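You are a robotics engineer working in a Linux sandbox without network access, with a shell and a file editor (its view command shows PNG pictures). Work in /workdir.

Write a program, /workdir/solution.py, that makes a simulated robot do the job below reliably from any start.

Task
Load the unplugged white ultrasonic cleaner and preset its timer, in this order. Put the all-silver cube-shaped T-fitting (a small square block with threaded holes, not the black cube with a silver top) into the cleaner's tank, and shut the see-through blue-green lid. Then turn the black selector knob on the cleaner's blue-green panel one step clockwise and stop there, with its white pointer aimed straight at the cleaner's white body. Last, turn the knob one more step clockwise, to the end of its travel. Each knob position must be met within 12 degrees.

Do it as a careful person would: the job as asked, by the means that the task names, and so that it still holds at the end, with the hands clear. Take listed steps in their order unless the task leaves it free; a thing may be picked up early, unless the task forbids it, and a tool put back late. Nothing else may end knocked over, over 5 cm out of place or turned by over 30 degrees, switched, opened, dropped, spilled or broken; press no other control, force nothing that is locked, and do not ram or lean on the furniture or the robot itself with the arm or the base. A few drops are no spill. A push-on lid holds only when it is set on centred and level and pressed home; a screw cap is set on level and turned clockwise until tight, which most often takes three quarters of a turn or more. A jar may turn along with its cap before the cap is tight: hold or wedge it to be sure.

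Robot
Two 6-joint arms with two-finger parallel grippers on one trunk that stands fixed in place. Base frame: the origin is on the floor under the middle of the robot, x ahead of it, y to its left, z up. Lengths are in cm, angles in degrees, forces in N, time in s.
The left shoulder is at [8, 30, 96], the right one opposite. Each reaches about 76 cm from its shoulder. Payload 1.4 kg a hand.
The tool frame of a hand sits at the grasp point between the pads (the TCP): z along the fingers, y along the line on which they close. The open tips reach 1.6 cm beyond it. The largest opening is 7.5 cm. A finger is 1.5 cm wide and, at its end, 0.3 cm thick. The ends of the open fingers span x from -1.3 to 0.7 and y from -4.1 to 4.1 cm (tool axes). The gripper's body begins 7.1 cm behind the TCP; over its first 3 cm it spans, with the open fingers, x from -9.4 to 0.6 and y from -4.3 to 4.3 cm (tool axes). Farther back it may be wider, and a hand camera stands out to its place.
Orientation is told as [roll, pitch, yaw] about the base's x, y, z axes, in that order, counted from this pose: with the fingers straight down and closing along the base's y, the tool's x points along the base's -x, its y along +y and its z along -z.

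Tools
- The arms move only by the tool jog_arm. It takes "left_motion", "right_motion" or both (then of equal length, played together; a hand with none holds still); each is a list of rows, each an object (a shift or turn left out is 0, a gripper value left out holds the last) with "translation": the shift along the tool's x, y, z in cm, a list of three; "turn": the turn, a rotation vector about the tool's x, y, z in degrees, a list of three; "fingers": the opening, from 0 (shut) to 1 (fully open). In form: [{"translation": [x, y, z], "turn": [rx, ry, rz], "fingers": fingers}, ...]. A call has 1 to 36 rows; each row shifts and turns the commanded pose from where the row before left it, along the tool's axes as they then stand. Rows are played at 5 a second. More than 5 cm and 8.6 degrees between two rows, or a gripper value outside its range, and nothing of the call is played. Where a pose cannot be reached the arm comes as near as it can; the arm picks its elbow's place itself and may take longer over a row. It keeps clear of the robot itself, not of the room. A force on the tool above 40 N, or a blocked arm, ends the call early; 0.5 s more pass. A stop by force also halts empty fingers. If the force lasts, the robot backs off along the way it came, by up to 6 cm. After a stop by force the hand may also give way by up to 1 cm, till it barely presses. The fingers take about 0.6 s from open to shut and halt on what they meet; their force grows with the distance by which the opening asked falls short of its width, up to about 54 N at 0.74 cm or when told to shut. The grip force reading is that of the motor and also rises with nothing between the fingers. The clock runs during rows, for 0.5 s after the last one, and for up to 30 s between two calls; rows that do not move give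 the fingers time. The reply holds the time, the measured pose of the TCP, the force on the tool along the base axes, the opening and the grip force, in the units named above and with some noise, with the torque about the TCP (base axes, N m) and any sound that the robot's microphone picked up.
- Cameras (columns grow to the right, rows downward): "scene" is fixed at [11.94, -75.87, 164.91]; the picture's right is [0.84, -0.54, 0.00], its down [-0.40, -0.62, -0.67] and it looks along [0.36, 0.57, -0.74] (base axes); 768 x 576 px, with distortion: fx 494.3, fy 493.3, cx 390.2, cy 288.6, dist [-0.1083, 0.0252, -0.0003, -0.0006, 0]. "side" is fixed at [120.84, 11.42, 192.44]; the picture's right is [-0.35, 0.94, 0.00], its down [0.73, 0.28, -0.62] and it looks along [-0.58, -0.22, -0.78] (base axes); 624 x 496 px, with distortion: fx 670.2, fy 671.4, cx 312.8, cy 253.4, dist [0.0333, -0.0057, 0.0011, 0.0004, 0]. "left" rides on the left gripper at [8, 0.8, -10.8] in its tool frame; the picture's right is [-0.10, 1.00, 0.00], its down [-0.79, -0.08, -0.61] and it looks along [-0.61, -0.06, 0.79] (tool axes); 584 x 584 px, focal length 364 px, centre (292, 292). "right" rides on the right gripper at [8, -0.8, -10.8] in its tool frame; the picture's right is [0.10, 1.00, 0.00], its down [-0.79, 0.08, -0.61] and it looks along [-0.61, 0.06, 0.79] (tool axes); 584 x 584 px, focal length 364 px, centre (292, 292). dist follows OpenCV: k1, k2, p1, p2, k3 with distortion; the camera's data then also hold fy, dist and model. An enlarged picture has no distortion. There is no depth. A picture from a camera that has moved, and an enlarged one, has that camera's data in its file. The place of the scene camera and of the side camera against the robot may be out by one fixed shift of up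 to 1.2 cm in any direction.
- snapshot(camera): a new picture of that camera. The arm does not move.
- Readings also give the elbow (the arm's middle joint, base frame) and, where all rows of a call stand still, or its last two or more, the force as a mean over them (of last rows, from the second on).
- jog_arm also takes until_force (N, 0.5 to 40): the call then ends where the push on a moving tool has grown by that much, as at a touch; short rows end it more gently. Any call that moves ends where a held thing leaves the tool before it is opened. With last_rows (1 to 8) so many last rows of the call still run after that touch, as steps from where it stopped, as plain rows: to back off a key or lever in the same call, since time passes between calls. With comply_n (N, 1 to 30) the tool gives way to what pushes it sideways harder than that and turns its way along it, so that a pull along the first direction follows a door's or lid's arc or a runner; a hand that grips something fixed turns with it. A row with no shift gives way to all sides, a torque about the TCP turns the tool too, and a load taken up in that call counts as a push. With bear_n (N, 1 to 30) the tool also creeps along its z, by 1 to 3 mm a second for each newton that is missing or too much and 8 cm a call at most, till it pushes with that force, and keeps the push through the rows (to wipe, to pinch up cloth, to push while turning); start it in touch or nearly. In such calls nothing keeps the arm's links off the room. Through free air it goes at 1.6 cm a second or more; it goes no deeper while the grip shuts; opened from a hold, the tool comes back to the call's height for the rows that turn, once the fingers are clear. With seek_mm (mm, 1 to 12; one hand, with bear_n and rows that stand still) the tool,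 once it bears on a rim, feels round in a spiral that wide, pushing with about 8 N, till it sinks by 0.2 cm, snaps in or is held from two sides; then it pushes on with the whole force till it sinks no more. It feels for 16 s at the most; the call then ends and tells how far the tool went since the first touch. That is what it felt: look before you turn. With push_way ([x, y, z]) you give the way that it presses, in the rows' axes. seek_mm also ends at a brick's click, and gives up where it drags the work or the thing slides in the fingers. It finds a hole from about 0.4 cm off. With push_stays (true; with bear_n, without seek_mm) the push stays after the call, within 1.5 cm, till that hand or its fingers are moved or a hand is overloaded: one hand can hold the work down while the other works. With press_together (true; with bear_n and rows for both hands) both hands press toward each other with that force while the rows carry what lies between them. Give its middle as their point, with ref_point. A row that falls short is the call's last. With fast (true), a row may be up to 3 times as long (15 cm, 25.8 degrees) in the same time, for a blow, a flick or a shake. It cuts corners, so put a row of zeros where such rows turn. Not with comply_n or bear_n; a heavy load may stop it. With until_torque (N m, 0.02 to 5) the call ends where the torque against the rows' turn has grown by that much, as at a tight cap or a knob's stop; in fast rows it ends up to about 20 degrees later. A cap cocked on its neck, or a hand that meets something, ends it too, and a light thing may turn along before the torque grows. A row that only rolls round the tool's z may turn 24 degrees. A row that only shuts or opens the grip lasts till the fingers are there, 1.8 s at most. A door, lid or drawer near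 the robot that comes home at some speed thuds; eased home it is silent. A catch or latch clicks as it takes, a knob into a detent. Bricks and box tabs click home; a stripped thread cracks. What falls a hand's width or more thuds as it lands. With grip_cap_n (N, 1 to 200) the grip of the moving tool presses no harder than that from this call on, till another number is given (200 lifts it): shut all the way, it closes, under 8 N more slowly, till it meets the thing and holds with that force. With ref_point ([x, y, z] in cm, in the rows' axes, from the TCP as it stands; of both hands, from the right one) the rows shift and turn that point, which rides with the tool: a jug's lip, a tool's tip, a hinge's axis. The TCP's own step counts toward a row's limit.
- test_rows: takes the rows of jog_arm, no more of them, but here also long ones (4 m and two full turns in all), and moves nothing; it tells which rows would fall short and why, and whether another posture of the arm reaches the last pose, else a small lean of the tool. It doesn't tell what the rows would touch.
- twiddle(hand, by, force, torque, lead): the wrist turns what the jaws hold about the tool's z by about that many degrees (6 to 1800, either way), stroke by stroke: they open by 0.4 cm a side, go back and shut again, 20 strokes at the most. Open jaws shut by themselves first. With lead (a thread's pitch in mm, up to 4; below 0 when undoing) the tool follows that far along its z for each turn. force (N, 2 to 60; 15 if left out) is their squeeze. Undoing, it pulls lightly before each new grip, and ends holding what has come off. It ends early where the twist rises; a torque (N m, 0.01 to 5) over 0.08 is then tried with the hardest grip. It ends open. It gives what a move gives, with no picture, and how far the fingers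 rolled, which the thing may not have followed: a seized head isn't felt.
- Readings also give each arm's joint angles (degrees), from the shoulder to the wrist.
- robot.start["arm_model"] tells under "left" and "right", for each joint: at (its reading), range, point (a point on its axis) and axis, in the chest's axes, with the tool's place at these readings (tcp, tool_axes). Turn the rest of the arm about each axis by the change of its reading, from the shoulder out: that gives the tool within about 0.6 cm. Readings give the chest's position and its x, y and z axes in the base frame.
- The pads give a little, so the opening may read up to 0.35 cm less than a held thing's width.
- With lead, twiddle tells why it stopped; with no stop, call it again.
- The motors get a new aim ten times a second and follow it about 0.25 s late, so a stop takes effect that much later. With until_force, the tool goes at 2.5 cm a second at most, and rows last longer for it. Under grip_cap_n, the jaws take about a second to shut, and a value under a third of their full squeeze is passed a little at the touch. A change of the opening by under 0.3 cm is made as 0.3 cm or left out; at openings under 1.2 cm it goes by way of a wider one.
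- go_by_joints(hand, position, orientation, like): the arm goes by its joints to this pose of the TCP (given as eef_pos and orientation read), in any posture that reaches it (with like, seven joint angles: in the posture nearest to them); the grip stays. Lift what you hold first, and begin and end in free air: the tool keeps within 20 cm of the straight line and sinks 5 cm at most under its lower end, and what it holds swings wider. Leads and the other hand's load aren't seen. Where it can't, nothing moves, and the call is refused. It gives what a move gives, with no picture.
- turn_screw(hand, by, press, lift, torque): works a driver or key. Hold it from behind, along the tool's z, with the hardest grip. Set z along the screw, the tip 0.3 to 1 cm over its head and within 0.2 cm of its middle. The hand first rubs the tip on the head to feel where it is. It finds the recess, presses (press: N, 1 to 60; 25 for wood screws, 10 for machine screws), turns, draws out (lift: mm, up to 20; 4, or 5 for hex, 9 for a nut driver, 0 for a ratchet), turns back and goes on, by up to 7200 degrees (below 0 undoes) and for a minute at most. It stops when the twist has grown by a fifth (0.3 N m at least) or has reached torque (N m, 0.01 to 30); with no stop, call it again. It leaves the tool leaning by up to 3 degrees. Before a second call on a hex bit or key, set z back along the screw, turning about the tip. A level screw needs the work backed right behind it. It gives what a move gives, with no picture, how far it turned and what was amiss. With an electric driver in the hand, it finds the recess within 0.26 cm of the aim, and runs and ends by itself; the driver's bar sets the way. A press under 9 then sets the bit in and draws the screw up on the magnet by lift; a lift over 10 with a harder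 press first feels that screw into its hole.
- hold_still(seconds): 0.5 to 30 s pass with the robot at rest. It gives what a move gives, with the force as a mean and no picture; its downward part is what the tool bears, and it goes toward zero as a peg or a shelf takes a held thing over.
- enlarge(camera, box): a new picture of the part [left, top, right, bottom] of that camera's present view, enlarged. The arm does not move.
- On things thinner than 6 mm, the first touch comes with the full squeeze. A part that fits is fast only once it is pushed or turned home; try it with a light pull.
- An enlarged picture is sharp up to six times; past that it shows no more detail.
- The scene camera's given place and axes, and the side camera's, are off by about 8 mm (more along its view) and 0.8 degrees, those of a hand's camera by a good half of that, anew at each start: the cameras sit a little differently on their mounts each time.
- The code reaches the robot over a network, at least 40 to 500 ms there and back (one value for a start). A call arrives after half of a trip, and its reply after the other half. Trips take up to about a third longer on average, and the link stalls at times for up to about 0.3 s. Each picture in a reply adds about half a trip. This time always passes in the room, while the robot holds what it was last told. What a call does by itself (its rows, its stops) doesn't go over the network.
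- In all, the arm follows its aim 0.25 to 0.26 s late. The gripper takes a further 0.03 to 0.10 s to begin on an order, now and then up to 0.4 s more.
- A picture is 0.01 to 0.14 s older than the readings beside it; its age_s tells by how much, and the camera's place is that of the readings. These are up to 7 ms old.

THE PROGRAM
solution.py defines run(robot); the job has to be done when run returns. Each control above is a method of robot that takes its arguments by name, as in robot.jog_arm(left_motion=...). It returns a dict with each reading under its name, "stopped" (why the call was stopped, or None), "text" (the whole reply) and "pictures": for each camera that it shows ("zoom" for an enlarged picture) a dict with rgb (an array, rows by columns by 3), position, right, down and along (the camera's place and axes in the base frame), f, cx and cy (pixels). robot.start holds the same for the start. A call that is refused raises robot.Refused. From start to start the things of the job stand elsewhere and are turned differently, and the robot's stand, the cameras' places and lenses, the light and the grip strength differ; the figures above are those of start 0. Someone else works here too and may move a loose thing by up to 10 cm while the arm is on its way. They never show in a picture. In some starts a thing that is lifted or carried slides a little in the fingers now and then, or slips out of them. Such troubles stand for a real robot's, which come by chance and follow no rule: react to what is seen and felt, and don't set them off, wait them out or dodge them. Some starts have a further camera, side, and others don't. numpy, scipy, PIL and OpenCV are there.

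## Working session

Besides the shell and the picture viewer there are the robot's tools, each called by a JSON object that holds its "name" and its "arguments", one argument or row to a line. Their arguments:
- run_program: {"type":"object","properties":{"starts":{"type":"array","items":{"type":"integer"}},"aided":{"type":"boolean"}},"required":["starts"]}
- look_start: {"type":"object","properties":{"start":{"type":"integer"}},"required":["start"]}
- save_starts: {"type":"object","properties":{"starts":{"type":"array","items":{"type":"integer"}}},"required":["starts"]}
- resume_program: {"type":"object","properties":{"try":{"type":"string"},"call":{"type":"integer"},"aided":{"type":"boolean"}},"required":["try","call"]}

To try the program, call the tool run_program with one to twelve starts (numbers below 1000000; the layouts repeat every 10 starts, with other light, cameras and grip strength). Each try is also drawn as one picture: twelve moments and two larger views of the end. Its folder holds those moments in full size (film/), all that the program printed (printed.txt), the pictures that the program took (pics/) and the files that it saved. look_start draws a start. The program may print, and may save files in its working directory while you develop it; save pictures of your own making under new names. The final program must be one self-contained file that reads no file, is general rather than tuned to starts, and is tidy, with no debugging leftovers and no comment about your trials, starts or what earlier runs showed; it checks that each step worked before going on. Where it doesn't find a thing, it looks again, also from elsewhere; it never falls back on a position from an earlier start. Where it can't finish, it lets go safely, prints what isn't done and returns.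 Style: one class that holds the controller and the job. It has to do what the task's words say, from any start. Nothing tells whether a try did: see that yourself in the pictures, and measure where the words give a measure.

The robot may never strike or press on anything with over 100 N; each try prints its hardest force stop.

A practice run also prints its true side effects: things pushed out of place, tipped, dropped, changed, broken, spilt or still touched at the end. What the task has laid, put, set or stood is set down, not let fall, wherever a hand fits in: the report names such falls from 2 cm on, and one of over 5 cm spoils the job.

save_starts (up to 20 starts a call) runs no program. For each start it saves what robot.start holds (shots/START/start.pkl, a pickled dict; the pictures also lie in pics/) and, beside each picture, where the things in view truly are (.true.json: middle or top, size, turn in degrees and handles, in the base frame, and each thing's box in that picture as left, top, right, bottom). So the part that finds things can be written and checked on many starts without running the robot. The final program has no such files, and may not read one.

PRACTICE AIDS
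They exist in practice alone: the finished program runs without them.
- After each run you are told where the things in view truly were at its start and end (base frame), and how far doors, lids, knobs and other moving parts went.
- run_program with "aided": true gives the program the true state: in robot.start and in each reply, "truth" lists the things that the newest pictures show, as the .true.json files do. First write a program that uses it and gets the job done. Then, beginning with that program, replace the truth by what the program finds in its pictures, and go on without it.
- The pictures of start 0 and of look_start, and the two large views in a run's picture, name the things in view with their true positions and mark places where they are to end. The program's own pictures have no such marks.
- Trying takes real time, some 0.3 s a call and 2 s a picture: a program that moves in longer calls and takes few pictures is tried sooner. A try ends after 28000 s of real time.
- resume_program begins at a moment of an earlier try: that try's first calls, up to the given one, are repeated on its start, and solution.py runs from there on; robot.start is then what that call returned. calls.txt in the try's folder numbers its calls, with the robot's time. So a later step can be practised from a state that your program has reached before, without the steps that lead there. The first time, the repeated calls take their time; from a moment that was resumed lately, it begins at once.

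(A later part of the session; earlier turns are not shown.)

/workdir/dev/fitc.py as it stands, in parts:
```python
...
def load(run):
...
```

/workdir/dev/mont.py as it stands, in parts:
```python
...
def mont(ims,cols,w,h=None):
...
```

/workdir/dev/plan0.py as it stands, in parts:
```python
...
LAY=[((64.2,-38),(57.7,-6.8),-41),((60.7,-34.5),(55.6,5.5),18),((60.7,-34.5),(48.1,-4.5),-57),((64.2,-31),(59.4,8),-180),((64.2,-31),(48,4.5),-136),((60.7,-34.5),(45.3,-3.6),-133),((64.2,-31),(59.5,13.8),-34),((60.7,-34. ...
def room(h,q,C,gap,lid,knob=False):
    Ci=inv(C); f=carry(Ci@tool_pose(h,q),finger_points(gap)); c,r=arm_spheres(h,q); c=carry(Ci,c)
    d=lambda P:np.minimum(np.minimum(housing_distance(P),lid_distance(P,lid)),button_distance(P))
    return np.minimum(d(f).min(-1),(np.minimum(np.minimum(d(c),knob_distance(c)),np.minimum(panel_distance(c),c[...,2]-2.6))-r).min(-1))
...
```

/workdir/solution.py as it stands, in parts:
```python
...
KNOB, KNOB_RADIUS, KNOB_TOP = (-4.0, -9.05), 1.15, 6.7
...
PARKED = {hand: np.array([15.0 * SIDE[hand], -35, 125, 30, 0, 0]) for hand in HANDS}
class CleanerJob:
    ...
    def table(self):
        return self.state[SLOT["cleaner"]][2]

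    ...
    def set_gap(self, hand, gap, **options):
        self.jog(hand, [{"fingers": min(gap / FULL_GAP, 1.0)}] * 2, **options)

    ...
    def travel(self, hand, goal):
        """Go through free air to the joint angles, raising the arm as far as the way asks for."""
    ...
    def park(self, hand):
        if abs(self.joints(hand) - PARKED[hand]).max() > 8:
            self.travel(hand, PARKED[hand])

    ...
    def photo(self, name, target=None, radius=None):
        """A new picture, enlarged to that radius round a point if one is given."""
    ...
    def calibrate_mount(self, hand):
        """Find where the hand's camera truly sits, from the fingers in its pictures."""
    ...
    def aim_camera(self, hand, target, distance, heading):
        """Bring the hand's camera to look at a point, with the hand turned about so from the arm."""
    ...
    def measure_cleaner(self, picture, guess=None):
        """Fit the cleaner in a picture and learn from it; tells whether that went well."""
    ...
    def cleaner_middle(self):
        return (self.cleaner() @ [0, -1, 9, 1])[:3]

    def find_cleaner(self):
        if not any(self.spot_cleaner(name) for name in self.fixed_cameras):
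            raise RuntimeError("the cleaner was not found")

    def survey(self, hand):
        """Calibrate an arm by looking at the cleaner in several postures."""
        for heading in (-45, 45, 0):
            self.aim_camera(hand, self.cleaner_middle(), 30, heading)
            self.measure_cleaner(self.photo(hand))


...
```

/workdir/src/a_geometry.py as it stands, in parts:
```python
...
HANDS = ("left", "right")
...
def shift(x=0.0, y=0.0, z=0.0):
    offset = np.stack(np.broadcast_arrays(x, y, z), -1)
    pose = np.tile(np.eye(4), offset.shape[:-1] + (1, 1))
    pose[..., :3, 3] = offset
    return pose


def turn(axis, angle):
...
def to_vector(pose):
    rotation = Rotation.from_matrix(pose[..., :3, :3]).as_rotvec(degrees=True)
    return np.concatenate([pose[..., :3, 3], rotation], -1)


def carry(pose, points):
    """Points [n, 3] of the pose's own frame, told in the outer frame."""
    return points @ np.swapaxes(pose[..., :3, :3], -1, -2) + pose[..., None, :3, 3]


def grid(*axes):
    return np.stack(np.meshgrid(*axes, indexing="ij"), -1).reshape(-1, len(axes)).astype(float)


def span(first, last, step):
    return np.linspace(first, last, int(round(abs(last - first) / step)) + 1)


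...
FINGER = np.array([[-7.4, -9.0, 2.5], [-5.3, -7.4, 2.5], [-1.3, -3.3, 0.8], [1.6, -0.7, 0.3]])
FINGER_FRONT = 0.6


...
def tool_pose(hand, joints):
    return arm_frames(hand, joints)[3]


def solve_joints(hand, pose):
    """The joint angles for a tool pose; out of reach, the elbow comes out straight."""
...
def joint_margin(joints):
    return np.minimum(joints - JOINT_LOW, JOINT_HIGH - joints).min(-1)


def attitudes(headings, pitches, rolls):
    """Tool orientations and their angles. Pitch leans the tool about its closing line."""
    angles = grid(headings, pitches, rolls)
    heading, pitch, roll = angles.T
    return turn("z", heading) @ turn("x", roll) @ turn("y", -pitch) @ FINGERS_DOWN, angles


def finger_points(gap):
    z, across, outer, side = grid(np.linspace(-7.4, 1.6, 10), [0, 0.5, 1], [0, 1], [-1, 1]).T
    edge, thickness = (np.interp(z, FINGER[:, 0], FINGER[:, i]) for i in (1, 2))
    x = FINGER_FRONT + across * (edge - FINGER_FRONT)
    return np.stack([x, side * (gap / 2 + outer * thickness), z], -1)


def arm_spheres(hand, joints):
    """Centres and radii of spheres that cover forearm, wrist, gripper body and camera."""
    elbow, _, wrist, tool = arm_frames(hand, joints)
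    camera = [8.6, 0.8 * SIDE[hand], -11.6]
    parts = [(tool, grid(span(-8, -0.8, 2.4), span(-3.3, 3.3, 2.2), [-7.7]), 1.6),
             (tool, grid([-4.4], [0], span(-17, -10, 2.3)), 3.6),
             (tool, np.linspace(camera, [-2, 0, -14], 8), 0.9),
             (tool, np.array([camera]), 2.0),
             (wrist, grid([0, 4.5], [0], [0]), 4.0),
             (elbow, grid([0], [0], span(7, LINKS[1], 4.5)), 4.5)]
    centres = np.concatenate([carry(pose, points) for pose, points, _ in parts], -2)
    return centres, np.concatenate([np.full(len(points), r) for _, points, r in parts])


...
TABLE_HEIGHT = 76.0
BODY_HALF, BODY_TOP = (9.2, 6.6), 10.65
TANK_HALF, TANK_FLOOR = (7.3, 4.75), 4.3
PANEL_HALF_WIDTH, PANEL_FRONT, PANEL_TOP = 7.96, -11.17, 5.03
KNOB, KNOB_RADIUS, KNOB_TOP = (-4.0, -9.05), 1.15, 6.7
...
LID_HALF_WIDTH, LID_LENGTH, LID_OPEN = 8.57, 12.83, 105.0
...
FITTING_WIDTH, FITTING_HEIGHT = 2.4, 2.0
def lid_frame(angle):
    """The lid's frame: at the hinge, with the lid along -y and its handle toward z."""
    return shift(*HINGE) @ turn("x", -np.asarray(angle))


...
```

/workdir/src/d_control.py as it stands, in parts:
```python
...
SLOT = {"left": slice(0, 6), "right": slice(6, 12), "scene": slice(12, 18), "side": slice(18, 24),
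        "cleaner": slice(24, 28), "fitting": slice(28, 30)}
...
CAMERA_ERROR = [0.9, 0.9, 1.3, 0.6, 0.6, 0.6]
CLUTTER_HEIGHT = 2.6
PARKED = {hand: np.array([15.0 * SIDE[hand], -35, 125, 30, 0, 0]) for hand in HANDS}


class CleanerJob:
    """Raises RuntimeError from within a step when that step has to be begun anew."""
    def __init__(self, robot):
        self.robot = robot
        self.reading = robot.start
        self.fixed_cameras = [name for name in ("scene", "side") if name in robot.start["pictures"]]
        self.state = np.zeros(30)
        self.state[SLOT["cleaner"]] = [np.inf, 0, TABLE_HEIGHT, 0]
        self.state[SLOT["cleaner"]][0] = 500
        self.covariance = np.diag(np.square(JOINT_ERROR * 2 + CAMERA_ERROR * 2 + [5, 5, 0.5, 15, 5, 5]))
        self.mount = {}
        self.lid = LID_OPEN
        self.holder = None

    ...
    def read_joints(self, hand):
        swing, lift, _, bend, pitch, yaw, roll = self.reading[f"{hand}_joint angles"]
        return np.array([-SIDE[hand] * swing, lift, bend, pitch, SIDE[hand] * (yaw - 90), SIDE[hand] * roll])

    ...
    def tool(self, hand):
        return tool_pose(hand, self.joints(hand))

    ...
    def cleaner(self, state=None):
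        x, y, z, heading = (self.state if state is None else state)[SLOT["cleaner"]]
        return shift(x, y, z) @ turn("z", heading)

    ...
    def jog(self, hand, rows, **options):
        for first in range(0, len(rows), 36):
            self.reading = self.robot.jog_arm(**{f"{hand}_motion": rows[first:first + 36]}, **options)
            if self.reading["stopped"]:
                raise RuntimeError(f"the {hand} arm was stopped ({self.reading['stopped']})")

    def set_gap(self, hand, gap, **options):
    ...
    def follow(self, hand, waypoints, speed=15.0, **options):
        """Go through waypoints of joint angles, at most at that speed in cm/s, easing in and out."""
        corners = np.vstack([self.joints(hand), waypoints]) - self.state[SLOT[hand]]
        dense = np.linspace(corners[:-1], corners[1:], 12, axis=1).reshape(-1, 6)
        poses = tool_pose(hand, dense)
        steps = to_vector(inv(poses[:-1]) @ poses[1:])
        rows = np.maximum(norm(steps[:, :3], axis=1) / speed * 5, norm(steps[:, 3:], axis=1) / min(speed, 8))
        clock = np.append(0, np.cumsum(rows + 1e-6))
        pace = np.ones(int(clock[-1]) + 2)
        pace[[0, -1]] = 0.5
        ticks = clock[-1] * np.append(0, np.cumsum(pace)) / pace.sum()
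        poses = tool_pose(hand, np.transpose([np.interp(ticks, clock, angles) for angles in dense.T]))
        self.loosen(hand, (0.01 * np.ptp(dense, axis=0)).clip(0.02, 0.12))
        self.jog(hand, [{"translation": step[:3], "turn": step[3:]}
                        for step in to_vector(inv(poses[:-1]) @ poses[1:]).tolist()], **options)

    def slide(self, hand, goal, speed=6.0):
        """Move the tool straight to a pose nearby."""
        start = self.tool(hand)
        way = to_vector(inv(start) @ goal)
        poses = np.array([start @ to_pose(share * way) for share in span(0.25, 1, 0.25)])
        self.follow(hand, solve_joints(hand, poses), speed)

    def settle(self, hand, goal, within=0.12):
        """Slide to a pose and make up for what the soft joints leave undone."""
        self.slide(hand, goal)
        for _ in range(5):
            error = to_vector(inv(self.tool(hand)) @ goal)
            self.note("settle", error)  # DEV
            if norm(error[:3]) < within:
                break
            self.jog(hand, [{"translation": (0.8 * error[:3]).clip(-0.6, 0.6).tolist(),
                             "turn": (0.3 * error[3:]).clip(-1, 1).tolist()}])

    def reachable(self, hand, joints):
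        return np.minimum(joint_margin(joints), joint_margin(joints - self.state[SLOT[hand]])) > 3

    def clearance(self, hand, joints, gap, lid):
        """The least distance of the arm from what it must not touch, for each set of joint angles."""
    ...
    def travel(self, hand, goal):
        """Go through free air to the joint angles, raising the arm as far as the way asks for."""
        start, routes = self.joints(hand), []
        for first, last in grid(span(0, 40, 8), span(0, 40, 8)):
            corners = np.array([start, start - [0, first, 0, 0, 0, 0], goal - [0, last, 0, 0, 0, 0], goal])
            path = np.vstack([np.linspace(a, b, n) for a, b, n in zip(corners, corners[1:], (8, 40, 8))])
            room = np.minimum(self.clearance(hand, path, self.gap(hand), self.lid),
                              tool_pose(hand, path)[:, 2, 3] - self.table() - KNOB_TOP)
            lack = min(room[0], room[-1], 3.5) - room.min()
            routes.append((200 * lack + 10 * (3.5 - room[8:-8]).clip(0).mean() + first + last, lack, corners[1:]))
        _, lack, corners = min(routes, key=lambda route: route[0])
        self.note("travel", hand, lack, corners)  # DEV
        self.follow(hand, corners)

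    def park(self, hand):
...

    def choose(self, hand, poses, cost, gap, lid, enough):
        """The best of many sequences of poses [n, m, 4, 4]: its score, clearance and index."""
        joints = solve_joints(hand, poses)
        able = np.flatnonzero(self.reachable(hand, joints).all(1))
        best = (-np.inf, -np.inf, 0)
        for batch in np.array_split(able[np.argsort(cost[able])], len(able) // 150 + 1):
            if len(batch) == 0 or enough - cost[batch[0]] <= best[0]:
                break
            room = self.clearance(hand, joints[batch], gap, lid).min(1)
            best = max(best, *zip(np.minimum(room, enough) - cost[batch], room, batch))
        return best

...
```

```bash
cd /workdir && cat runs/005_start2/log.txt | cut -c1-330 | tail -40; echo; cat runs/007_start2/log.txt | cut -c1-400; cat dev/exp2.py; tail -12 runs/005_start2/calls.txt | cut -c1-300
```

```text
   travel right -2.85 [[ -0.06  59.19  35.41  72.15 -14.88 -47.73] [ -4.58  47.94  57.11  54.95  -0.04  -0.12] [ -4.58  47.94  57.11  54.95  -0.04  -0.12]]
#21 jog_arm {'right_motion': 7} 39.4 [56.9, -34.13, 87.94] F [13.5, -1.2, 1.0] M [-0.02, 0.09, -0.06] gap 7.5 0.1 None []
#22 enlarge {'camera': 'right', 'box': [172, 55, 423, 307]}
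   keep 9 tee right {}
#23 enlarge {'camera': 'scene', 'box': [344, 109, 469, 234]}
   keep 10 hand scene {'q': [-4.66, 49.09, 57.51, 54.35, -0.78, -0.53]}
#24 enlarge {'camera': 'side', 'box': [361, 204, 486, 329]}
   keep 11 hand side {'q': [-4.66, 49.09, 57.51, 54.35, -0.78, -0.53]}
   travel right -1.71 [[-4.66 49.09 57.51 54.35 -0.78 -0.53] [-9.01 57.71 38.62 70.32 15.03 47.54] [-9.01 57.71 38.62 70.32 15.03 47.54]]
#25 jog_arm {'right_motion': 7} 43.8 [57.95, -36.89, 90.16] F [-14.2, 2.9, -2.5] M [-0.07, -0.05, -0.07] gap 7.5 0.1 None []
#26 enlarge {'camera': 'right', 'box': [179, 30, 415, 266]}
   keep 12 tee right {}
#27 enlarge {'camera': 'scene', 'box': [349, 87, 473, 211]}
   keep 13 hand scene {'q': [-8.86, 57.49, 36.71, 71.45, 14.92, 47.57]}
#28 enlarge {'camera': 'side', 'box': [385, 205, 512, 332]}
   keep 14 hand side {'q': [-8.86, 57.49, 36.71, 71.45, 14.92, 47.57]}
#29 jog_arm {'right_motion': 2} 47.4 [57.88, -36.92, 90.07] F [-4.9, 1.5, -1.2] M [-0.03, -0.01, -0.04] gap 0.0 44.1 None []
   lid 0.01 [ 75.  50. -30.]
   travel right -0.48 [[-9.06 57.59 36.71 71.55 15.12 47.87] [35.46 28.47 46.06 34.46 13.87 46.53] [35.46 44.47 46.06 34.46 13.87 46.53]]
#30 jog_arm {'right_motion': 25} 53.5 [57.03, 7.33, 104.93] F [4.8, 3.7, 4.3] M [-0.13, 0.11, -0.03] gap 0.0 44.2 None []
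   TRUTH ultrasonic cleaner cord [[64.2, 14.1, 77.0], None, None, None]
   TRUTH ultrasonic cleaner plug [[77.7, 17.1, 78.1], -135.0, 4, None]
#31 jog_arm {'right_motion': 14} 57.3 [57.66, 8.0, 99.62] F [3.5, 1.5, 5.8] M [-0.11, 0.18, 0.0] gap 0.0 43.9 None []
#32 snapshot {'camera': 'scene'}
#33 jog_arm {'right_motion': 8} 60.4 [55.19, 6.4, 100.03] F [5.8, 3.5, 5.6] M [-0.13, 0.17, -0.03] gap 0.0 43.8 None []
   TRUTH cleaner lid [[56.0, 0.6, 94.0], None, None, 91.6]
#34 snapshot {'camera': 'scene'}
#35 jog_arm {'right_motion': 6} 63.1 [53.04, 4.99, 99.77] F [4.6, 3.0, 6.1] M [-0.12, 0.07, 0.04] gap 0.0 43.7 None []
   TRUTH cleaner lid [[54.8, -0.1, 93.9], None, None, 80.1]
#36 snapshot {'camera': 'scene'}
   TRUTH cleaner lid [[54.8, -0.1, 93.9], None, None, 79.9]
#37 jog_arm {'right_motion': 5} 65.6 [49.46, 2.79, 94.27] F [3.9, 2.7, -0.9] M [-0.01, -0.09, 0.01] gap 0.0 43.7 None ['heard: thud']
   TRUTH cleaner lid [[49.9, -3.3, 87.3], None, None, -0.0]
#38 snapshot {'camera': 'scene'}
#39 jog_arm {'right_motion': 9} 69.0 [49.47, 2.91, 98.69] F [3.3, 3.2, -0.4] M [-0.03, 0.02, -0.02] gap 0.0 44.4 None []
#40 snapshot {'camera': 'scene'}
#41 jog_arm {'right_motion': 6} 71.7 [47.42, 1.51, 97.88] F [6.2, 4.1, 0.3] M [-0.03, 0.1, 0.05] gap 0.0 43.4 None []
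#42 snapshot {'camera': 'scene'}
#43 jog_arm {'right_motion': 6} 74.4 [47.35, 1.38, 102.39] F [-3.7, -2.1, -3.3] M [0.07, -0.08, -0.02] gap 0.0 43.9 None []
#44 snapshot {'camera': 'scene'}

   TRUTH tee fitting [[60.7, -34.5, 77.0], -127.0, 0, None]
   TRUTH ultrasonic cleaner [[48.1, -4.5, 81.4], -57.0, 0, None]
   TRUTH cleaner lid [[54.8, -0.1, 93.9], None, None, 80.1]
   TRUTH cleaner timer dial [[40.3, -4.9, 81.9], None, None, -50.0]
   TRUTH cleaner start button [[43.4, -9.8, 81.1], None, None, -0.0]
   TRUTH ultrasonic cleaner cord [[64.2, 14.1, 77.0], None, None, None]
   TRUTH ultrasonic cleaner plug [[77.7, 17.1, 78.1], -135.0, 4, None]
#1 jog_arm {'right_motion': 1} 64.2 [51.48, 3.96, 97.48] F [-0.8, -1.1, 2.4] M [0.06, -0.18, 0.01] gap 0.0 43.9 None []
   TRUTH cleaner lid [[51.0, -2.6, 91.1], None, None, 34.2]
#2 enlarge {'camera': 'scene', 'box': [230, 220, 430, 380]}
   TRUTH cleaner lid [[49.9, -3.3, 87.3], None, None, -0.0]
#3 jog_arm {'right_motion': 1} 66.0 [50.57, 3.38, 95.76] F [3.7, 1.8, 0.2] M [-0.03, -0.07, 0.01] gap 0.0 43.8 None []
#4 enlarge {'camera': 'scene', 'box': [230, 220, 430, 380]}
#5 jog_arm {'right_motion': 1} 67.7 [49.99, 3.08, 94.86] F [1.7, 1.2, -1.1] M [-0.06, -0.02, 0.04] gap 0.0 43.9 None []
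#6 enlarge {'camera': 'scene', 'box': [230, 220, 430, 380]}
#7 jog_arm {'right_motion': 1} 69.5 [49.56, 2.75, 95.09] F [7.5, 3.9, 0.2] M [-0.04, 0.02, 0.03] gap 0.0 43.6 None []
#8 enlarge {'camera': 'scene', 'box': [230, 220, 430, 380]}

def run(robot):
    def show(o): print(o['t'],o['right_eef_pos'],o['right_orientation'],o['right_joint angles'],o['right_wrist_force'],'thud' in o['text'])
    show(robot.start)
    R=Rotation.from_euler('xyz',robot.start['right_orientation'],degrees=True).as_matrix()@FINGERS_DOWN[:3,:3]
    for i in range(4):
        show(robot.jog_arm(right_motion=[{'translation':(np.array([-.84,-.54,0])*.5@R).tolist()}]))
        robot.enlarge(camera='scene',box=[230,220,430,380]); print(robot.T['cleaner lid']['now'])
33 60.4 s jog_arm
34 60.8 s snapshot
35 63.1 s jog_arm
36 63.5 s snapshot
37 65.6 s jog_arm
38 66.0 s snapshot
39 69.0 s jog_arm
40 69.4 s snapshot
41 71.7 s jog_arm
42 72.1 s snapshot
43 74.4 s jog_arm
44 74.8 s snapshot
```

```bash
cd /workdir && ls runs/005_start2 runs/005_start2/pics runs/005_start2/film runs/007_start2 runs/007_start2/*/ ; cat dev/plan0.py; cat dev/mont.py
```

```text
runs/005_start2:
calls.txt
film
film.png
kept.pkl
log.txt
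pics
printed.txt
solution.py

runs/005_start2/film:
00_0s.png
01_6s.png
02_22s.png
03_27s.png
04_40s.png
05_45s.png
06_58s.png
07_61s.png
08_66s.png
09_69s.png
10_75s.png
11_75s.png

runs/005_start2/pics:
000_left.json
000_left.png
000_right.json
000_right.png
000_scene.json
000_scene.png
000_side.json
000_side.png
001_left.json
001_left.png
003_left.json
003_left.png
004_right.json
004_right.png
007_right.json
007_right.png
008_scene.json
008_scene.png
009_zoom.json
009_zoom.png
010_zoom.json
010_zoom.png
011_zoom.json
011_zoom.png
014_right.json
014_right.png
016_right.json
016_right.png
019_right.json
019_right.png
022_zoom.json
022_zoom.png
023_zoom.json
023_zoom.png
024_zoom.json
024_zoom.png
026_zoom.json
026_zoom.png
027_zoom.json
027_zoom.png
029_zoom.json
029_zoom.png
031_zoom.json
031_zoom.png
032_zoom.json
032_zoom.png
033_zoom.json
033_zoom.png
039_scene.json
039_scene.png
041_scene.json
041_scene.png
043_scene.json
043_scene.png
045_scene.json
045_scene.png
047_scene.json
047_scene.png
049_scene.json
049_scene.png
051_scene.json
051_scene.png

runs/007_start2:
calls.txt
film
film.png
kept.pkl
log.txt
pics
printed.txt
solution.py

runs/007_start2/film/:
00_0s.png
01_6s.png
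02_13s.png
03_22s.png
04_27s.png
05_35s.png
06_40s.png
07_45s.png
08_54s.png
09_60s.png
10_66s.png
11_70s.png

runs/007_start2/pics/:
047_zoom.json
047_zoom.png
050_zoom.json
050_zoom.png
052_zoom.json
052_zoom.png
054_zoom.json
054_zoom.png
exec(open('src/a_geometry.py').read())
import time
np.set_printoptions(suppress=True,precision=1,linewidth=160)
LAY=[((64.2,-38),(57.7,-6.8),-41),((60.7,-34.5),(55.6,5.5),18),((60.7,-34.5),(48.1,-4.5),-57),((64.2,-31),(59.4,8),-180),((64.2,-31),(48,4.5),-136),((60.7,-34.5),(45.3,-3.6),-133),((64.2,-31),(59.5,13.8),-34),((60.7,-34.5),(53.2,-1.1),-111),((67.8,-27.4),(59.4,10.9),-49),((60.7,-34.5),(50.6,1.9),-118)]
def room(h,q,C,gap,lid,knob=False):
    Ci=inv(C); f=carry(Ci@tool_pose(h,q),finger_points(gap)); c,r=arm_spheres(h,q); c=carry(Ci,c)
    d=lambda P:np.minimum(np.minimum(housing_distance(P),lid_distance(P,lid)),button_distance(P))
    return np.minimum(d(f).min(-1),(np.minimum(np.minimum(d(c),knob_distance(c)),np.minimum(panel_distance(c),c[...,2]-2.6))-r).min(-1))
def best(h,P,A,C,gap,lid,cost,cap=1.5):
    q=solve_joints(h,P); ok=joint_margin(q).min(1)>3
    if not ok.any(): return None
    r=room(h,q[ok],C,gap,lid).min(1); i=(np.minimum(r,cap)-cost[ok]).argmax(); return f'{h[0]} {A[ok][i]} {r[i]:.1f}'
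if __name__=='__main__':
  for n,(t,c,y) in enumerate(LAY):
    C=shift(*c,76)@turn('z',y)@shift(y=2.2); t0=time.time()
    print(n,'pick',end=' ')
    for hd in (53,-127,-37):
        R,A=attitudes([hd],span(-20,45,5),span(-30,30,2.5)); P=shift(*t,np.array([77,80]))@R[:,None]@shift(.3,0,-.8)
        print(best('right',P,A,C,4,105,abs(A[:,2])*.05+abs(A[:,1]-15)*.005),end=' | ')
    R,A=attitudes(span(-180,165,15),span(-10,40,10),span(-30,30,10)); S=grid([-4,-2,0,2,4],[-1.5,0,1.5]); 
    P=(C@shift(S[:,0],S[:,1],5.8))[:,None,None]@shift(z=np.array([0,4,8]))@(turn('z',-y)@R@shift(.3,0,-.8))[None,:,None]; P=P.reshape(-1,3,4,4); A=np.c_[np.tile(A,(len(S),1)),np.repeat(S,len(A),0)]
    print('\n  place',[best(h,P,A,C,3.2,105,abs(A[:,2])*.01+abs(A[:,1]-15)*.005) for h in HANDS])
    R,A=attitudes(span(-180,175,5),span(-40,55,5),span(-15,15,5)); P=C@shift(*KNOB,6.1)@turn('z',np.array([25,0,-25])-y)@R[:,None]@shift(.3,0,-.8)
    print('  knob cone',[best(h,P,A,C,3.2,0,abs(A[:,2])*.04+abs(A[:,1])*.005,1) for h in HANDS],end=' ')
    P=C@shift(*KNOB,6.1)@turn('z',-y)@R[:,None]@turn('z',np.array([25,0,-25]))@shift(.3,0,-.8)
    print('roll',[best(h,P,A,C,3.2,0,abs(P[...,2,1]).max(1)*57*.04+abs(A[:,1])*.005,1) for h in HANDS],round(time.time()-t0,1))
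import sys,cv2,numpy as np
def mont(ims,cols,w,h=None):
    out=[]
    for im in ims:
        if isinstance(im,str): im=cv2.imread(im)
        if h is None: h=int(w*im.shape[0]/im.shape[1])
        s=min(w/im.shape[1],h/im.shape[0]); im=cv2.resize(im,None,fx=s,fy=s,interpolation=cv2.INTER_AREA if s<1 else cv2.INTER_CUBIC)[:h,:w]
        c=np.zeros((h,w,3),np.uint8); c[:im.shape[0],:im.shape[1]]=im; out.append(c)
    while len(out)%cols: out.append(np.zeros_like(out[0]))
    return np.vstack([np.hstack(out[i:i+cols]) for i in range(0,len(out),cols)])
if __name__=='__main__':
    cv2.imwrite(sys.argv[1],mont(sys.argv[4:],int(sys.argv[2]),int(sys.argv[3])))
```

```bash
cd /workdir && cat > dev/plan1.py <<'EOF'
exec(open('dev/plan0.py').read().split("if __name__")[0])
def lid_candidates(gap=4.0, depth=1.3):
    angles=np.array([105,90,75,60,45,30,15,3.])
    A=grid([-1,1],span(-90,90,15),span(-60,20,10),span(-10,40,10),span(-30,30,15),[-1,0,1])
    flip,psi,d0,d1,yaw0,where=A.T
    keep=((where==0)&(abs(psi)<=45))|(where*psi<=0)&(where!=0)|(abs(psi)<=30)
    A=A[keep]; flip,psi,d0,d1,yaw0,where=A.T
    # tool in lid frame: z along +y (toward hinge), y along +-z
    base=turn('z',-psi)@turn('x',-90)@turn('z',90+90*flip)
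    s=(105-angles)/102
    tilt=d0[:,None]+(d1-d0)[:,None]*s; lean=yaw0[:,None]*(1-s)
    R=turn('x',-tilt)@turn('y',lean)@base[:,None]
    across=abs(R[...,:3,1])*gap/2
    x=where[:,None]*(LID_HALF_WIDTH-depth-0.3-across[...,0]); y=-LID_LENGTH+depth+across[...,1]
    # height: centred on the crossing while open, lower tip under the plate at the end
    drop=R[...,2,2]/np.sqrt(1-R[...,2,2]**2)*depth
    z=np.where(angles>20,drop/2,across[...,2]-0.2)
    P=lid_frame(angles)@shift(x,y,z)@R@shift(z=-1.6)
    return P,A,angles
if __name__=='__main__':
  P0,A,angles=lid_candidates(); print(P0.shape)
  cost=abs(A[:,2])*.01+abs(A[:,3]-10)*.01+abs(A[:,4])*.01
  for n,(t,c,y) in enumerate(LAY):
    C=shift(*c,76)@turn('z',y)@shift(y=2.2); t0=time.time()
    for h in HANDS:
        q=solve_joints(h,C@P0); ok=np.flatnonzero((joint_margin(q).min(1)>3)&(abs(np.diff(q,axis=1)).max((1,2))<35))
        ok=ok[np.argsort(cost[ok])][:1500]
        if not len(ok): print(n,h,None); continue
        r=np.stack([room(h,q[ok,k],C,4,a) for k,a in enumerate(angles)],1)
        i=(np.minimum(r[:,:-2].min(1),.6)-cost[ok]).argmax()
        print(n,h,len(ok),A[ok[i]],r[i],round(cost[ok[i]],2),round(time.time()-t0,1))
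EOF
python3 dev/plan1.py; python3 - <<'EOF'
import pickle,cv2,sys
sys.path.insert(0,'/workdir/dev'); from mont import mont
K=pickle.load(open('/workdir/runs/005_start2/kept.pkl','rb'))
ims=[k['picture']['rgb'][...,::-1] for k in K if k['kind']=='tee']
cv2.imwrite('/workdir/dev/m0.png',mont(ims,3,520))
EOF
```

```text
(13500, 8, 4, 4)
0 left 1045 [ 1. 75.  0. 10.  0. -1.] [ 1.8  1.8  1.7  1.7  1.7  1.6 -0.1 -0.1] 0.0 0.4
0 right 310 [  1.  75. -10.  10. -30.  -1.] [ 0.8  1.   1.2  1.4  1.5  1.6 -0.1 -0.1] 0.4 0.5
1 left 133 [ 1. 90.  0. 10.  0. -1.] [ 1.8  1.8  1.7  1.7  1.7  1.6 -0.1 -0.1] 0.0 0.1
1 right 718 [ 1. 75.  0. 10.  0. -1.] [ 1.8  1.8  1.7  1.7  1.7  1.6 -0.1 -0.1] 0.0 0.4
2 left 783 [ 1. 60.  0. 10.  0. -1.] [ 1.8  1.8  1.8  1.7  1.7  1.7 -0.1 -0.2] 0.0 0.3
2 right 927 [  1.   0. -50.  10.   0.  -1.] [ 0.3  0.6  0.9  1.2  1.5  1.7 -0.1 -0.2] 0.5 0.7
3 left 659 [ -1. -60.   0.  10.   0.   1.] [ 1.8  1.8  1.8  1.7  1.7  1.7 -0.1 -0.2] 0.0 0.3
3 right 450 [ -1. -75.   0.  10.   0.   1.] [ 1.8  1.8  1.7  1.7  1.7  1.6 -0.1 -0.1] 0.0 0.5
4 left 947 [ -1. -60. -20.  10.  30.   1.] [ 0.7  0.9  1.1  1.3  1.5  1.6 -0.1 -0.2] 0.5 0.4
4 right 1079 [ -1. -45.   0.  10.   0.   1.] [ 1.8  1.8  1.8  1.7  1.7  1.7 -0.2 -0.2] 0.0 0.8
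5 left 618 [ -1. -45. -40.  10.  30.   1.] [ 0.2  0.5  0.8  1.1  1.4  1.6 -0.1 -0.2] 0.7 0.2
5 right 1101 [ -1. -45.   0.  10.   0.   1.] [ 1.8  1.8  1.8  1.7  1.7  1.7 -0.2 -0.2] 0.0 0.7
6 left 818 [ 1. 60.  0. 10.  0. -1.] [ 1.8  1.8  1.8  1.7  1.7  1.7 -0.1 -0.2] 0.0 0.5
6 right None
7 left 171 [  1.  60. -40.  10. -30.  -1.] [ 0.   0.3  0.7  1.   1.4  1.6 -0.1 -0.2] 0.7 0.2
7 right 635 [ -1. -75.   0.  20.   0.   1.] [ 1.8  1.7  1.7  1.6  1.5  1.4 -0.2 -0.2] 0.1 0.5
8 left 609 [ 1. 60.  0. 10.  0. -1.] [ 1.8  1.8  1.8  1.7  1.7  1.7 -0.1 -0.2] 0.0 0.4
8 right None
9 left 507 [ -1.  45. -40.  10. -30.  -1.] [ 0.1  0.4  0.8  1.1  1.4  1.6 -0.1 -0.2] 0.7 0.3
9 right 702 [ -1. -60.   0.  10.   0.   1.] [ 1.8  1.8  1.8  1.7  1.7  1.7 -0.1 -0.2] 0.0 0.7
```

View /workdir/dev/m0.png

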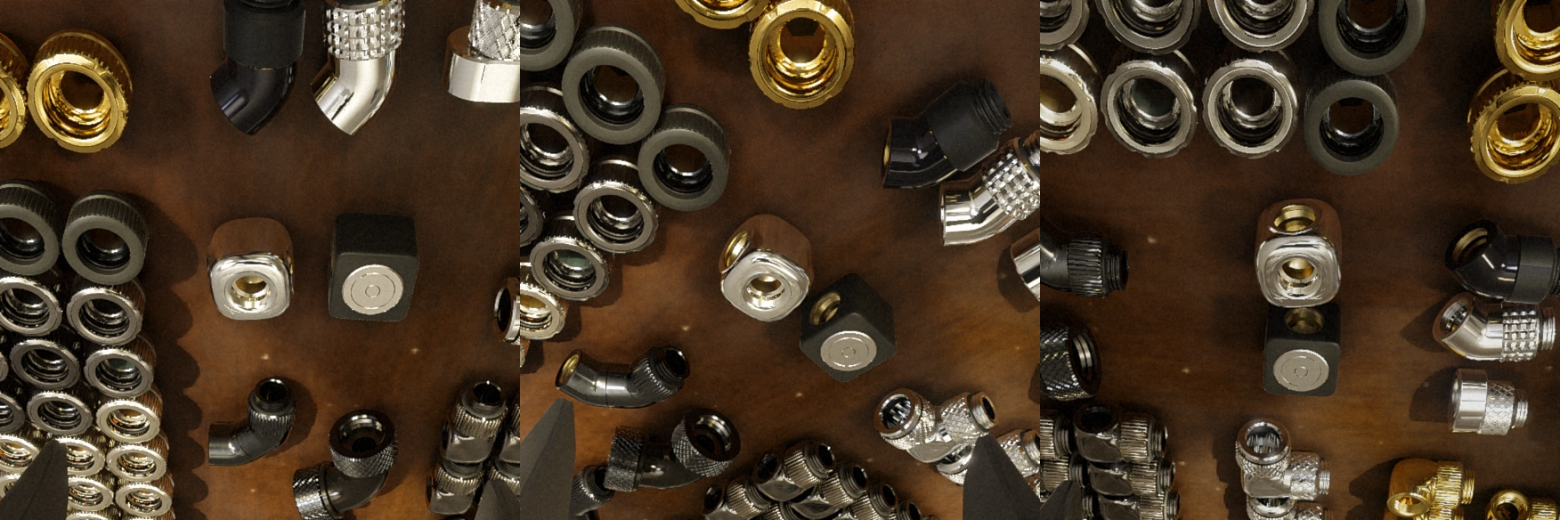

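```bash
cd /workdir && python3 - <<'EOF'
s=open('src/d_control.py').read()
s=s.replace('''        self.state[SLOT["cleaner"]] = [np.inf, 0, TABLE_HEIGHT, 0]
        self.state[SLOT["cleaner"]][0] = 500
''','''        self.state[SLOT["cleaner"]] = [FAR_AWAY, 0, TABLE_HEIGHT, 0]
''')
s=s.replace('''CLUTTER_HEIGHT = 2.6
''','''CLUTTER_HEIGHT = 2.6
FAR_AWAY = 500.0
''')
s=s.replace('''        self.mount = {}
''','''        self.aim = {hand: self.read_joints(hand) for hand in HANDS}
        self.lead = {hand: np.zeros(6) for hand in HANDS}
        self.mount = {}
''')
s=s.replace('''            if self.reading["stopped"]:
                raise''','''            if self.reading["stopped"]:
                self.aim[hand] = self.read_joints(hand)
                raise''')
s=s.replace('''        corners = np.vstack([self.joints(hand), waypoints]) - self.state[SLOT[hand]]
''','''        corners = np.vstack([self.aim[hand], waypoints - self.state[SLOT[hand]] + self.lead[hand]])
''')
s=s.replace('''        self.jog(hand, [{"translation": step[:3], "turn": step[3:]}
                        for step in to_vector(inv(poses[:-1]) @ poses[1:]).tolist()], **options)
''','''        self.aim[hand] = corners[-1]
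        self.jog(hand, [{"translation": step[:3], "turn": step[3:]}
                        for step in to_vector(inv(poses[:-1]) @ poses[1:]).tolist()], **options)
        self.note("  lag", hand, self.aim[hand] - self.read_joints(hand), "step", corners[-1] - corners[-2], "q", self.aim[hand])  # DEV
''')
a=s.index('    def settle'); b=s.index('    def reachable')
s=s[:a]+'''    def settle(self, hand, goal, within=0.15):
        """Slide to a pose and make up for what the soft joints leave undone."""
        self.slide(hand, goal)
        joints = solve_joints(hand, goal)
        for _ in range(4):
            error = to_vector(inv(self.tool(hand)) @ goal)
            self.note("settle", error)  # DEV
            if norm(error[:3]) < within:
                break
            self.lead[hand] = (self.lead[hand] + 0.9 * (joints - self.joints(hand))).clip(-3, 3)
            self.follow(hand, joints)

'''+s[b:]
s=s.replace('''        start = self.tool(hand)
        way =''','''        start = tool_pose(hand, self.aim[hand] + self.state[SLOT[hand]] - self.lead[hand])
        way =''')
s=s.replace("lack = min(room[0], room[-1], 3.5) - room.min()","lack = max(min(room[0], room[-1], 3.5) - room.min(), 0)")
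s=s.replace('''        self.follow(hand, corners)
''','''        self.lead[hand] = np.zeros(6)
        self.follow(hand, corners)
''')
s=s.replace('''        able = np.flatnonzero(self.reachable(hand, joints).all(1))
''','''        able = np.flatnonzero(self.reachable(hand, joints).all(1) & (abs(np.diff(joints, axis=1)) < 50).all((1, 2)))
''')
open('src/d_control.py','w').write(s)
s=open('src/a_geometry.py').read()
s=s.replace('''FINGER_FRONT = 0.6
''','''FINGER_FRONT, FINGER_TIP = 0.6, 1.6
PAD = np.array([-0.3, 0.0, 0.8])  # the place between the fingers where small things are held
''')
s=s.replace('''def arm_spheres''','''def pinches(turns, width):
    """Tool poses of these orientations with the pads over the origin and the tips just above it."""
    poses = turns @ shift(*-PAD)
    return shift(z=0.3 - carry(poses, finger_points(width)[-12:])[..., 2].min(-1)) @ poses


def arm_spheres''')
open('src/a_geometry.py','w').write(s)
EOF
cat > src/e_job.py <<'EOF'
    # ------------------------------------------------------------ planning

    def plan_tank(self, hand, lean):
        """Poses that lead down to the tank's floor, for a fitting that is level at that pitch and roll."""
        turns, angles = attitudes(span(-180, 170, 10), span(-10, 45, 5), span(-30, 30, 7.5))
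        tilt = norm(angles[:, 1:] - lean, axis=1)
        turns, tilt = turns[tilt < 25], tilt[tilt < 25]
        x, y = grid(span(-4, 4, 2), span(-1.5, 1.5, 1.5)).T
        floor = shift(x, y, TANK_FLOOR)[:, None] @ shift(z=0.01 * tilt) @ pinches(turns, FITTING_WIDTH)
        poses = self.cleaner() @ shift(z=np.array([9.0, 4.5, 0.0])) @ floor.reshape(-1, 1, 4, 4)
        cost = np.add.outer(0.01 * np.hypot(x, y), 0.001 * tilt**2).ravel()
        score, room, index = self.choose(hand, poses, cost, FITTING_WIDTH + 0.8, self.lid, 1.2)
        self.note("plan_tank", hand, score, room, angles[norm(angles[:, 1:] - lean, axis=1) < 25][index % len(tilt)], x[index // len(tilt)], y[index // len(tilt)])  # DEV
        return score, hand, poses[index]

    def plan_lid(self, hand):
        """Poses that keep a corner of the lid between the open fingers all the way down."""
        angles = np.linspace(self.lid, 3, 9)
        options = grid([-1, 1], [0, 180], span(-30, 90, 15), span(-50, 20, 10), span(10, 40, 10), span(-30, 30, 15))
        corner, flip, slant, first_tilt, last_tilt, lean = options.T[..., None]
        share = angles / LID_OPEN
        turns = (turn("x", -share * first_tilt) @ turn("y", share * lean) @ turn("z", corner * slant)
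                 @ turn("x", -90 - (1 - share) * last_tilt) @ turn("z", flip))
        across = abs(turns[..., :3, 1]) * LID_GAP / 2
        dive = turns[..., 2, 2] / np.sqrt(1 - turns[..., 2, 2]**2)
        tips = shift(corner * (LID_HALF_WIDTH - LID_BITE - across[..., 0]), LID_BITE - LID_LENGTH + across[..., 1],
                     np.where(angles > 60, dive * LID_BITE / 2, across[..., 2] - 0.2 + dive * LID_BITE))
        poses = lid_frame(angles) @ tips @ turns @ shift(z=-FINGER_TIP)
        lowest = carry(poses, finger_points(LID_GAP)[-36:])[..., 2].min(-1)
        poses = shift(z=(BODY_TOP + 0.25 - lowest).clip(0)) @ poses
        out = -4.0 * poses[:, -1:, :2, 2] / norm(poses[:, -1:, :2, 2], axis=-1, keepdims=True)
        poses = np.concatenate([poses[:, :1] @ shift(z=np.array([-6.0, -3.0])), poses,
                                shift(out[..., 0], out[..., 1]) @ poses[:, -1:]], 1)
        cost = abs(options[:, 2:] - [45, 0, 20, 0]) @ [0.002, 0.01, 0.01, 0.01]
        poses, lids = self.cleaner() @ poses, np.concatenate([angles[[0, 0]], angles[:-1], [6, 0]])
        score, room, index = self.choose(hand, poses, cost, LID_GAP, lids, 0.6, np.append(np.zeros(10), [1, 1]))
        self.note("plan_lid", hand, score, room, options[index])  # DEV
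        return score, hand, poses[index]

    def plan_knob(self, hand, stroke):
        """Poses that come down on the knob, turn it clockwise by the stroke and leave it."""
        turns, angles = attitudes(span(-180, 175, 5), span(-40, 65, 5), span(-20, 20, 5))
        swings = shift(z=np.array([5, 0, 0, 0, 5])) @ turn("z", stroke * np.array([0.5, 0.5, 0, -0.5, -0.5]))
        poses = self.cleaner() @ shift(*KNOB, PANEL_TOP) @ swings @ pinches(turns, 2 * KNOB_RADIUS)[:, None]
        score, room, index = self.choose(hand, poses, abs(angles[:, 1:]) @ [0.002, 0.03], KNOB_GAP, self.lid, 0.9)
        self.note("plan_knob", hand, stroke, score, room, angles[index])  # DEV
        return score, hand, poses[index]

EOF
python3 - <<'EOF'
s=open('/workdir/src/d_control.py').read()
s=s.replace("def choose(self, hand, poses, cost, gap, lid, enough):","def choose(self, hand, poses, cost, gap, lid, enough, allowance=0.0):")
s=s.replace("room = self.clearance(hand, joints[batch], gap, lid).min(1)","room = (self.clearance(hand, joints[batch], gap, lid) + allowance).min(1)")
s=s.replace("FAR_AWAY = 500.0\n","FAR_AWAY = 500.0\nLID_GAP, LID_BITE = 2.4, 1.5\nKNOB_GAP = 3.2\n")
open('/workdir/src/d_control.py','w').write(s)
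EOF
cat > dev/stub.py <<'EOF'
import glob,pickle,time,sys
exec(''.join(open(f).read() for f in sorted(glob.glob('/workdir/src/[a-e]_*.py'))))
np.set_printoptions(suppress=True,precision=2,linewidth=200)
LAY=[((64.2,-38),(57.7,-6.8),-41),((60.7,-34.5),(55.6,5.5),18),((60.7,-34.5),(48.1,-4.5),-57),((64.2,-31),(59.4,8),-180),((64.2,-31),(48,4.5),-136),((60.7,-34.5),(45.3,-3.6),-133),((64.2,-31),(59.5,13.8),-34),((60.7,-34.5),(53.2,-1.1),-111),((67.8,-27.4),(59.4,10.9),-49),((60.7,-34.5),(50.6,1.9),-118)]
CleanerJob.note=lambda s,*a:print('  ',*[np.round(x,2) if isinstance(x,float) else x for x in a])
CleanerJob.keep=lambda s,*a,**k:None
class R0: start=pickle.load(open('/workdir/shots/0/start.pkl','rb'))
def job(c,y):
    j=CleanerJob(R0); C=shift(*c,76)@turn('z',y)@shift(y=2.2); j.state[SLOT['cleaner']]=*C[:3,3],y; return j
EOF
cat > dev/plan2.py <<'EOF'
exec(open('dev/stub.py').read())
for n,(t,c,y) in enumerate(LAY):
    j=job(c,y); print(n); T=[]
    for f,a in ((j.plan_tank,[[25,0]]),(j.plan_lid,[]),(j.plan_knob,[50])):
        t0=time.time()
        for h in HANDS: f(h,*a)
        T.append(time.time()-t0)
    print(np.array(T))
EOF
python3 dev/plan2.py | grep -v -- -inf
```

```text
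0
   plan_tank left -0.28 0.12 [ 0. 45.  0.] 0.0 0.0
   plan_tank right 0.7 0.88 [80.  35.  -7.5] 2.0 1.5
   plan_lid left 0.09 0.09 [ -1. 180.  45.   0.  20.   0.]
   plan_lid right -0.83 -0.18 [ -1.   0.  45. -50.  20. -15.]
   plan_knob left 50 -0.19 -0.08 [35. 55.  0.]
   plan_knob right 50 0.76 0.86 [90. 50.  0.]
[0.48 0.48 0.36]
1
   plan_tank left 0.65 0.65 [ 0. 25.  0.] 0.0 0.0
   plan_tank right 0.27 0.5 [ 0. 40.  0.] 0.0 0.0
   plan_lid left 0.03 0.09 [ -1. 180.  75.   0.  20.   0.]
   plan_lid right 0.06 0.09 [ -1. 180.  60.   0.  20.   0.]
   plan_knob left 50 -0.92 -0.83 [-25.  45.   0.]
   plan_knob right 50 0.24 0.35 [55. 55.  0.]
[1.01 0.58 0.61]
2
   plan_tank left 0.76 0.82 [70.  25.  -7.5] 0.0 0.0
   plan_tank right 1.2 1.2 [90. 25.  0.] 0.0 0.0
   plan_lid left 0.09 0.09 [ -1. 180.  45.   0.  20.   0.]
   plan_lid right -0.75 -0.19 [ -1. 180.  15. -50.  20.   0.]
   plan_knob left 50 0.42 0.59 [-85. -10.   5.]
   plan_knob right 50 0.76 0.86 [90. 50.  0.]
[0.46 0.55 0.53]
3
   plan_tank left 0.52 0.62 [-180.   35.    0.] 0.0 0.0
   plan_tank right -0.64 -0.17 [-160.    45.     7.5] 0.0 -1.5
   plan_lid left 0.06 0.09 [ 1.  0. 60.  0. 20.  0.]
   plan_lid right -0.0 0.09 [ 1.  0. 90.  0. 20.  0.]
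   plan_knob left 50 0.23 0.35 [130.  60.   0.]
[0.51 0.57 0.26]
4
   plan_tank left 1.2 1.2 [90. 25.  0.] 0.0 0.0
   plan_tank right 0.76 0.82 [110.   25.    7.5] 0.0 0.0
   plan_lid left -0.71 -0.18 [  1.   0.  30. -50.  20.   0.]
   plan_lid right 0.09 0.09 [ 1.  0. 45.  0. 20.  0.]
   plan_knob left 50 0.76 0.86 [90. 50.  0.]
   plan_knob right 50 -0.73 -0.62 [145.  55.   0.]
[0.56 0.53 0.36]
5
   plan_tank left 1.2 1.2 [90. 25.  0.] 0.0 0.0
   plan_tank right 1.2 1.2 [90. 25.  0.] 0.0 0.0
   plan_lid left -0.9 -0.2 [  1. 180.  45. -40.  20.  30.]
   plan_lid right 0.09 0.09 [ 1.  0. 45.  0. 20.  0.]
   plan_knob left 50 0.76 0.86 [90. 50.  0.]
   plan_knob right 50 0.3 0.62 [-90. -10. -10.]
[0.15 0.44 0.51]
6
   plan_tank left 0.7 0.95 [ 90.  20. -15.] 0.0 0.0
   plan_lid left 0.09 0.09 [ -1. 180.  45.   0.  20.   0.]
   plan_knob left 50 0.28 0.38 [65. 50.  0.]
   plan_knob right 50 0.76 0.86 [90. 50.  0.]
[0.46 0.46 0.46]
7
   plan_tank left 0.76 0.87 [90. 35.  0.] 0.0 1.5
   plan_tank right 0.72 0.97 [100.  25.  15.] -2.0 0.0
   plan_lid left -1.1 -0.2 [ -1. 180.  45. -50.  10. -30.]
   plan_lid right 0.03 0.09 [ 1.  0. 75.  0. 20.  0.]
   plan_knob left 50 0.76 0.86 [90. 50.  0.]
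   plan_knob right 50 0.39 0.49 [110.  50.   0.]
[0.56 0.42 0.33]
8
   plan_tank left 0.59 0.68 [10.  30.   7.5] 0.0 1.5
   plan_lid left 0.06 0.09 [ -1. 180.  60.   0.  20.   0.]
   plan_knob left 50 0.55 0.65 [80. 50.  0.]
   plan_knob right 50 0.76 0.86 [90. 50.  0.]
[0.44 0.34 0.3 ]
9
   plan_tank left 1.2 1.2 [90. 25.  0.] 0.0 0.0
   plan_tank right 0.76 0.82 [110.   25.    7.5] 0.0 0.0
   plan_lid left -0.96 -0.19 [  1.   0. -15. -50.  20. -15.]
   plan_lid right 0.06 0.09 [ 1.  0. 60.  0. 20.  0.]
   plan_knob left 50 0.76 0.86 [90. 50.  0.]
   plan_knob right 50 0.28 0.39 [120.  55.   0.]
[0.43 0.43 0.32]
```

```bash
cd /workdir && git init -q 2>/dev/null; mv src/e_job.py src/e_plans.py && sed -i 's/np.append(np.zeros(10), \[1, 1\]))/1.0 * (lids <= 60))/' src/e_plans.py && sed -i 's/\[a-e\]/[a-g]/' dev/stub.py && cat > dev/exp3.py <<'EOF'

def run(robot):
    j=CleanerJob(robot)
    for h in HANDS:
        j.mount[h]=j.calibrate_mount(h)[0]; j.follow(h,[j.joints(h)-[0,25,0,0,0,0],PARKED[h]])
    j.find_cleaner(); j.note(j.state)
    T=lambda:np.array(robot.T['tee fitting']['centre'])
    for c in j.fixed_cameras: j.keep('whole',j.photo(c)); j.keep('tee',j.photo(c,T(),10))
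    def pick(h):
        j.aim_camera(h,T(),24,0); j.keep('whole',j.photo(h)); j.keep('tee',j.photo(h,T(),7))
        yaw=robot.T['tee fitting']['yaw']
        R,A=attitudes(yaw+(np.array([0,180]) if h=='right' else span(0,270,90)),span(0,45,5),span(-10,10,2.5))
        P=shift(*T()[:2],j.table()+np.array([5,2.5,0]))@pinches(R,2.4)[:,None]
        s,room,i=j.choose(h,P,abs(A[:,1:]-[25,0])@[.02,.05],4.2,j.lid,1); j.note('pick',room,A[i])
        j.set_gap(h,4.2); j.travel(h,solve_joints(h,P[i,0])); j.settle(h,P[i,0]); j.keep('near',j.photo(h,T(),6))
        j.keep('tee',j.photo('scene',T(),10))
        P=shift(*T()[:2],j.table()+np.array([5,2.5,0]))@pinches(R,2.4)[:,None]
        j.settle(h,P[i,1]); j.settle(h,P[i,2]); j.keep('near',j.photo(h,T(),6)); j.set_gap(h,0); j.slide(h,P[i,0]); j.keep('held',j.photo(h)); return A[i,1:]
    h='right'; j.survey(h); j.note(j.state); done={h}
    lean=pick(h)
    s,_,P=j.plan_tank(h,lean)
    if s<0.4:
        R,A=attitudes([0],[lean[0]],[lean[1]]); G=shift(48,-12,j.table())@pinches(R,2.4)[0]
        j.travel(h,solve_joints(h,shift(z=5)@G)); j.settle(h,G); j.set_gap(h,4.2); j.slide(h,shift(z=5)@G); j.park(h)
        h='left'; j.survey(h); done.add(h); lean=pick(h); s,_,P=j.plan_tank(h,lean)
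    j.holder=h
    j.travel(h,solve_joints(h,P[0])); j.settle(h,P[0]); j.keep('pre',j.photo(h)); j.settle(h,P[1]); j.slide(h,P[2],3); j.photo('side'); j.set_gap(h,3.2); j.holder=None; j.photo('side')
    j.slide(h,P[1]); j.slide(h,P[0])
    tank=(j.cleaner()@[0,0,5,1])[:3]
    j.set_gap(h,7.5); j.aim_camera(h,tank,26,0); j.keep('tank',j.photo(h,tank,9))
    def use(g):
        for o in HANDS:
            if o!=g: j.park(o)
        if g not in done: j.survey(g); done.add(g)
    _,h,P=max((j.plan_lid(g) for g in HANDS),key=lambda p:p[0]); use(h); _,h,P=j.plan_lid(h)
    j.set_gap(h,LID_GAP); j.travel(h,solve_joints(h,P[0])); j.settle(h,P[1],.3); j.keep('pre',j.photo(h)); j.slide(h,P[2]); j.photo('scene')
    j.follow(h,solve_joints(h,P[3:-2]),4); j.settle(h,P[-3],.2); j.photo('scene'); j.slide(h,P[-2],1.5); j.photo('scene'); j.slide(h,P[-1],1.5); j.lid=0
    j.slide(h,shift(z=5)@P[-1]); j.keep('lid',j.photo('scene',j.cleaner_middle(),17))
    _,h,P=max((j.plan_knob(g,50) for g in HANDS),key=lambda p:p[0]); use(h); _,h,P=j.plan_knob(h,50)
    K=(j.cleaner()@[*KNOB,KNOB_TOP,1])[:3]
    j.set_gap(h,7.5); j.aim_camera(h,K,24,0); j.keep('knob',j.photo(h,K,3.5)); j.measure_cleaner(j.photo(h)); _,h,P=j.plan_knob(h,50)
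    j.set_gap(h,KNOB_GAP); j.travel(h,solve_joints(h,P[0]))
    for share in (.3,.65,1,1):
        j.settle(h,P[0]); j.keep('knob',j.photo(h,K,3.5)); j.settle(h,shift(z=2)@P[1]); j.settle(h,P[1]); j.set_gap(h,0,grip_cap_n=15)
        Q=shift(*K)@turn('z',-50*share*span(.25,1,.25))@shift(*-K)@P[1]
        j.follow(h,solve_joints(h,Q),4); j.photo(h); j.set_gap(h,KNOB_GAP); j.slide(h,shift(z=5)@Q[-1])
    j.keep('knob',j.photo(h,K,3.5)); j.park(h); j.keep('knob',j.photo('scene',K,3.5))
EOF
cat > dev/b.sh <<'EOF'
#!/bin/sh
cd /workdir; cat src/[a-g]_*.py $1 dev/hooks.py > solution.py; python3 -c "compile(open('solution.py').read(),'s','exec')"
EOF
chmod +x dev/b.sh; dev/b.sh dev/exp3.py; rm -rf .git dev/V.pkl
```

```text
(no output)
```

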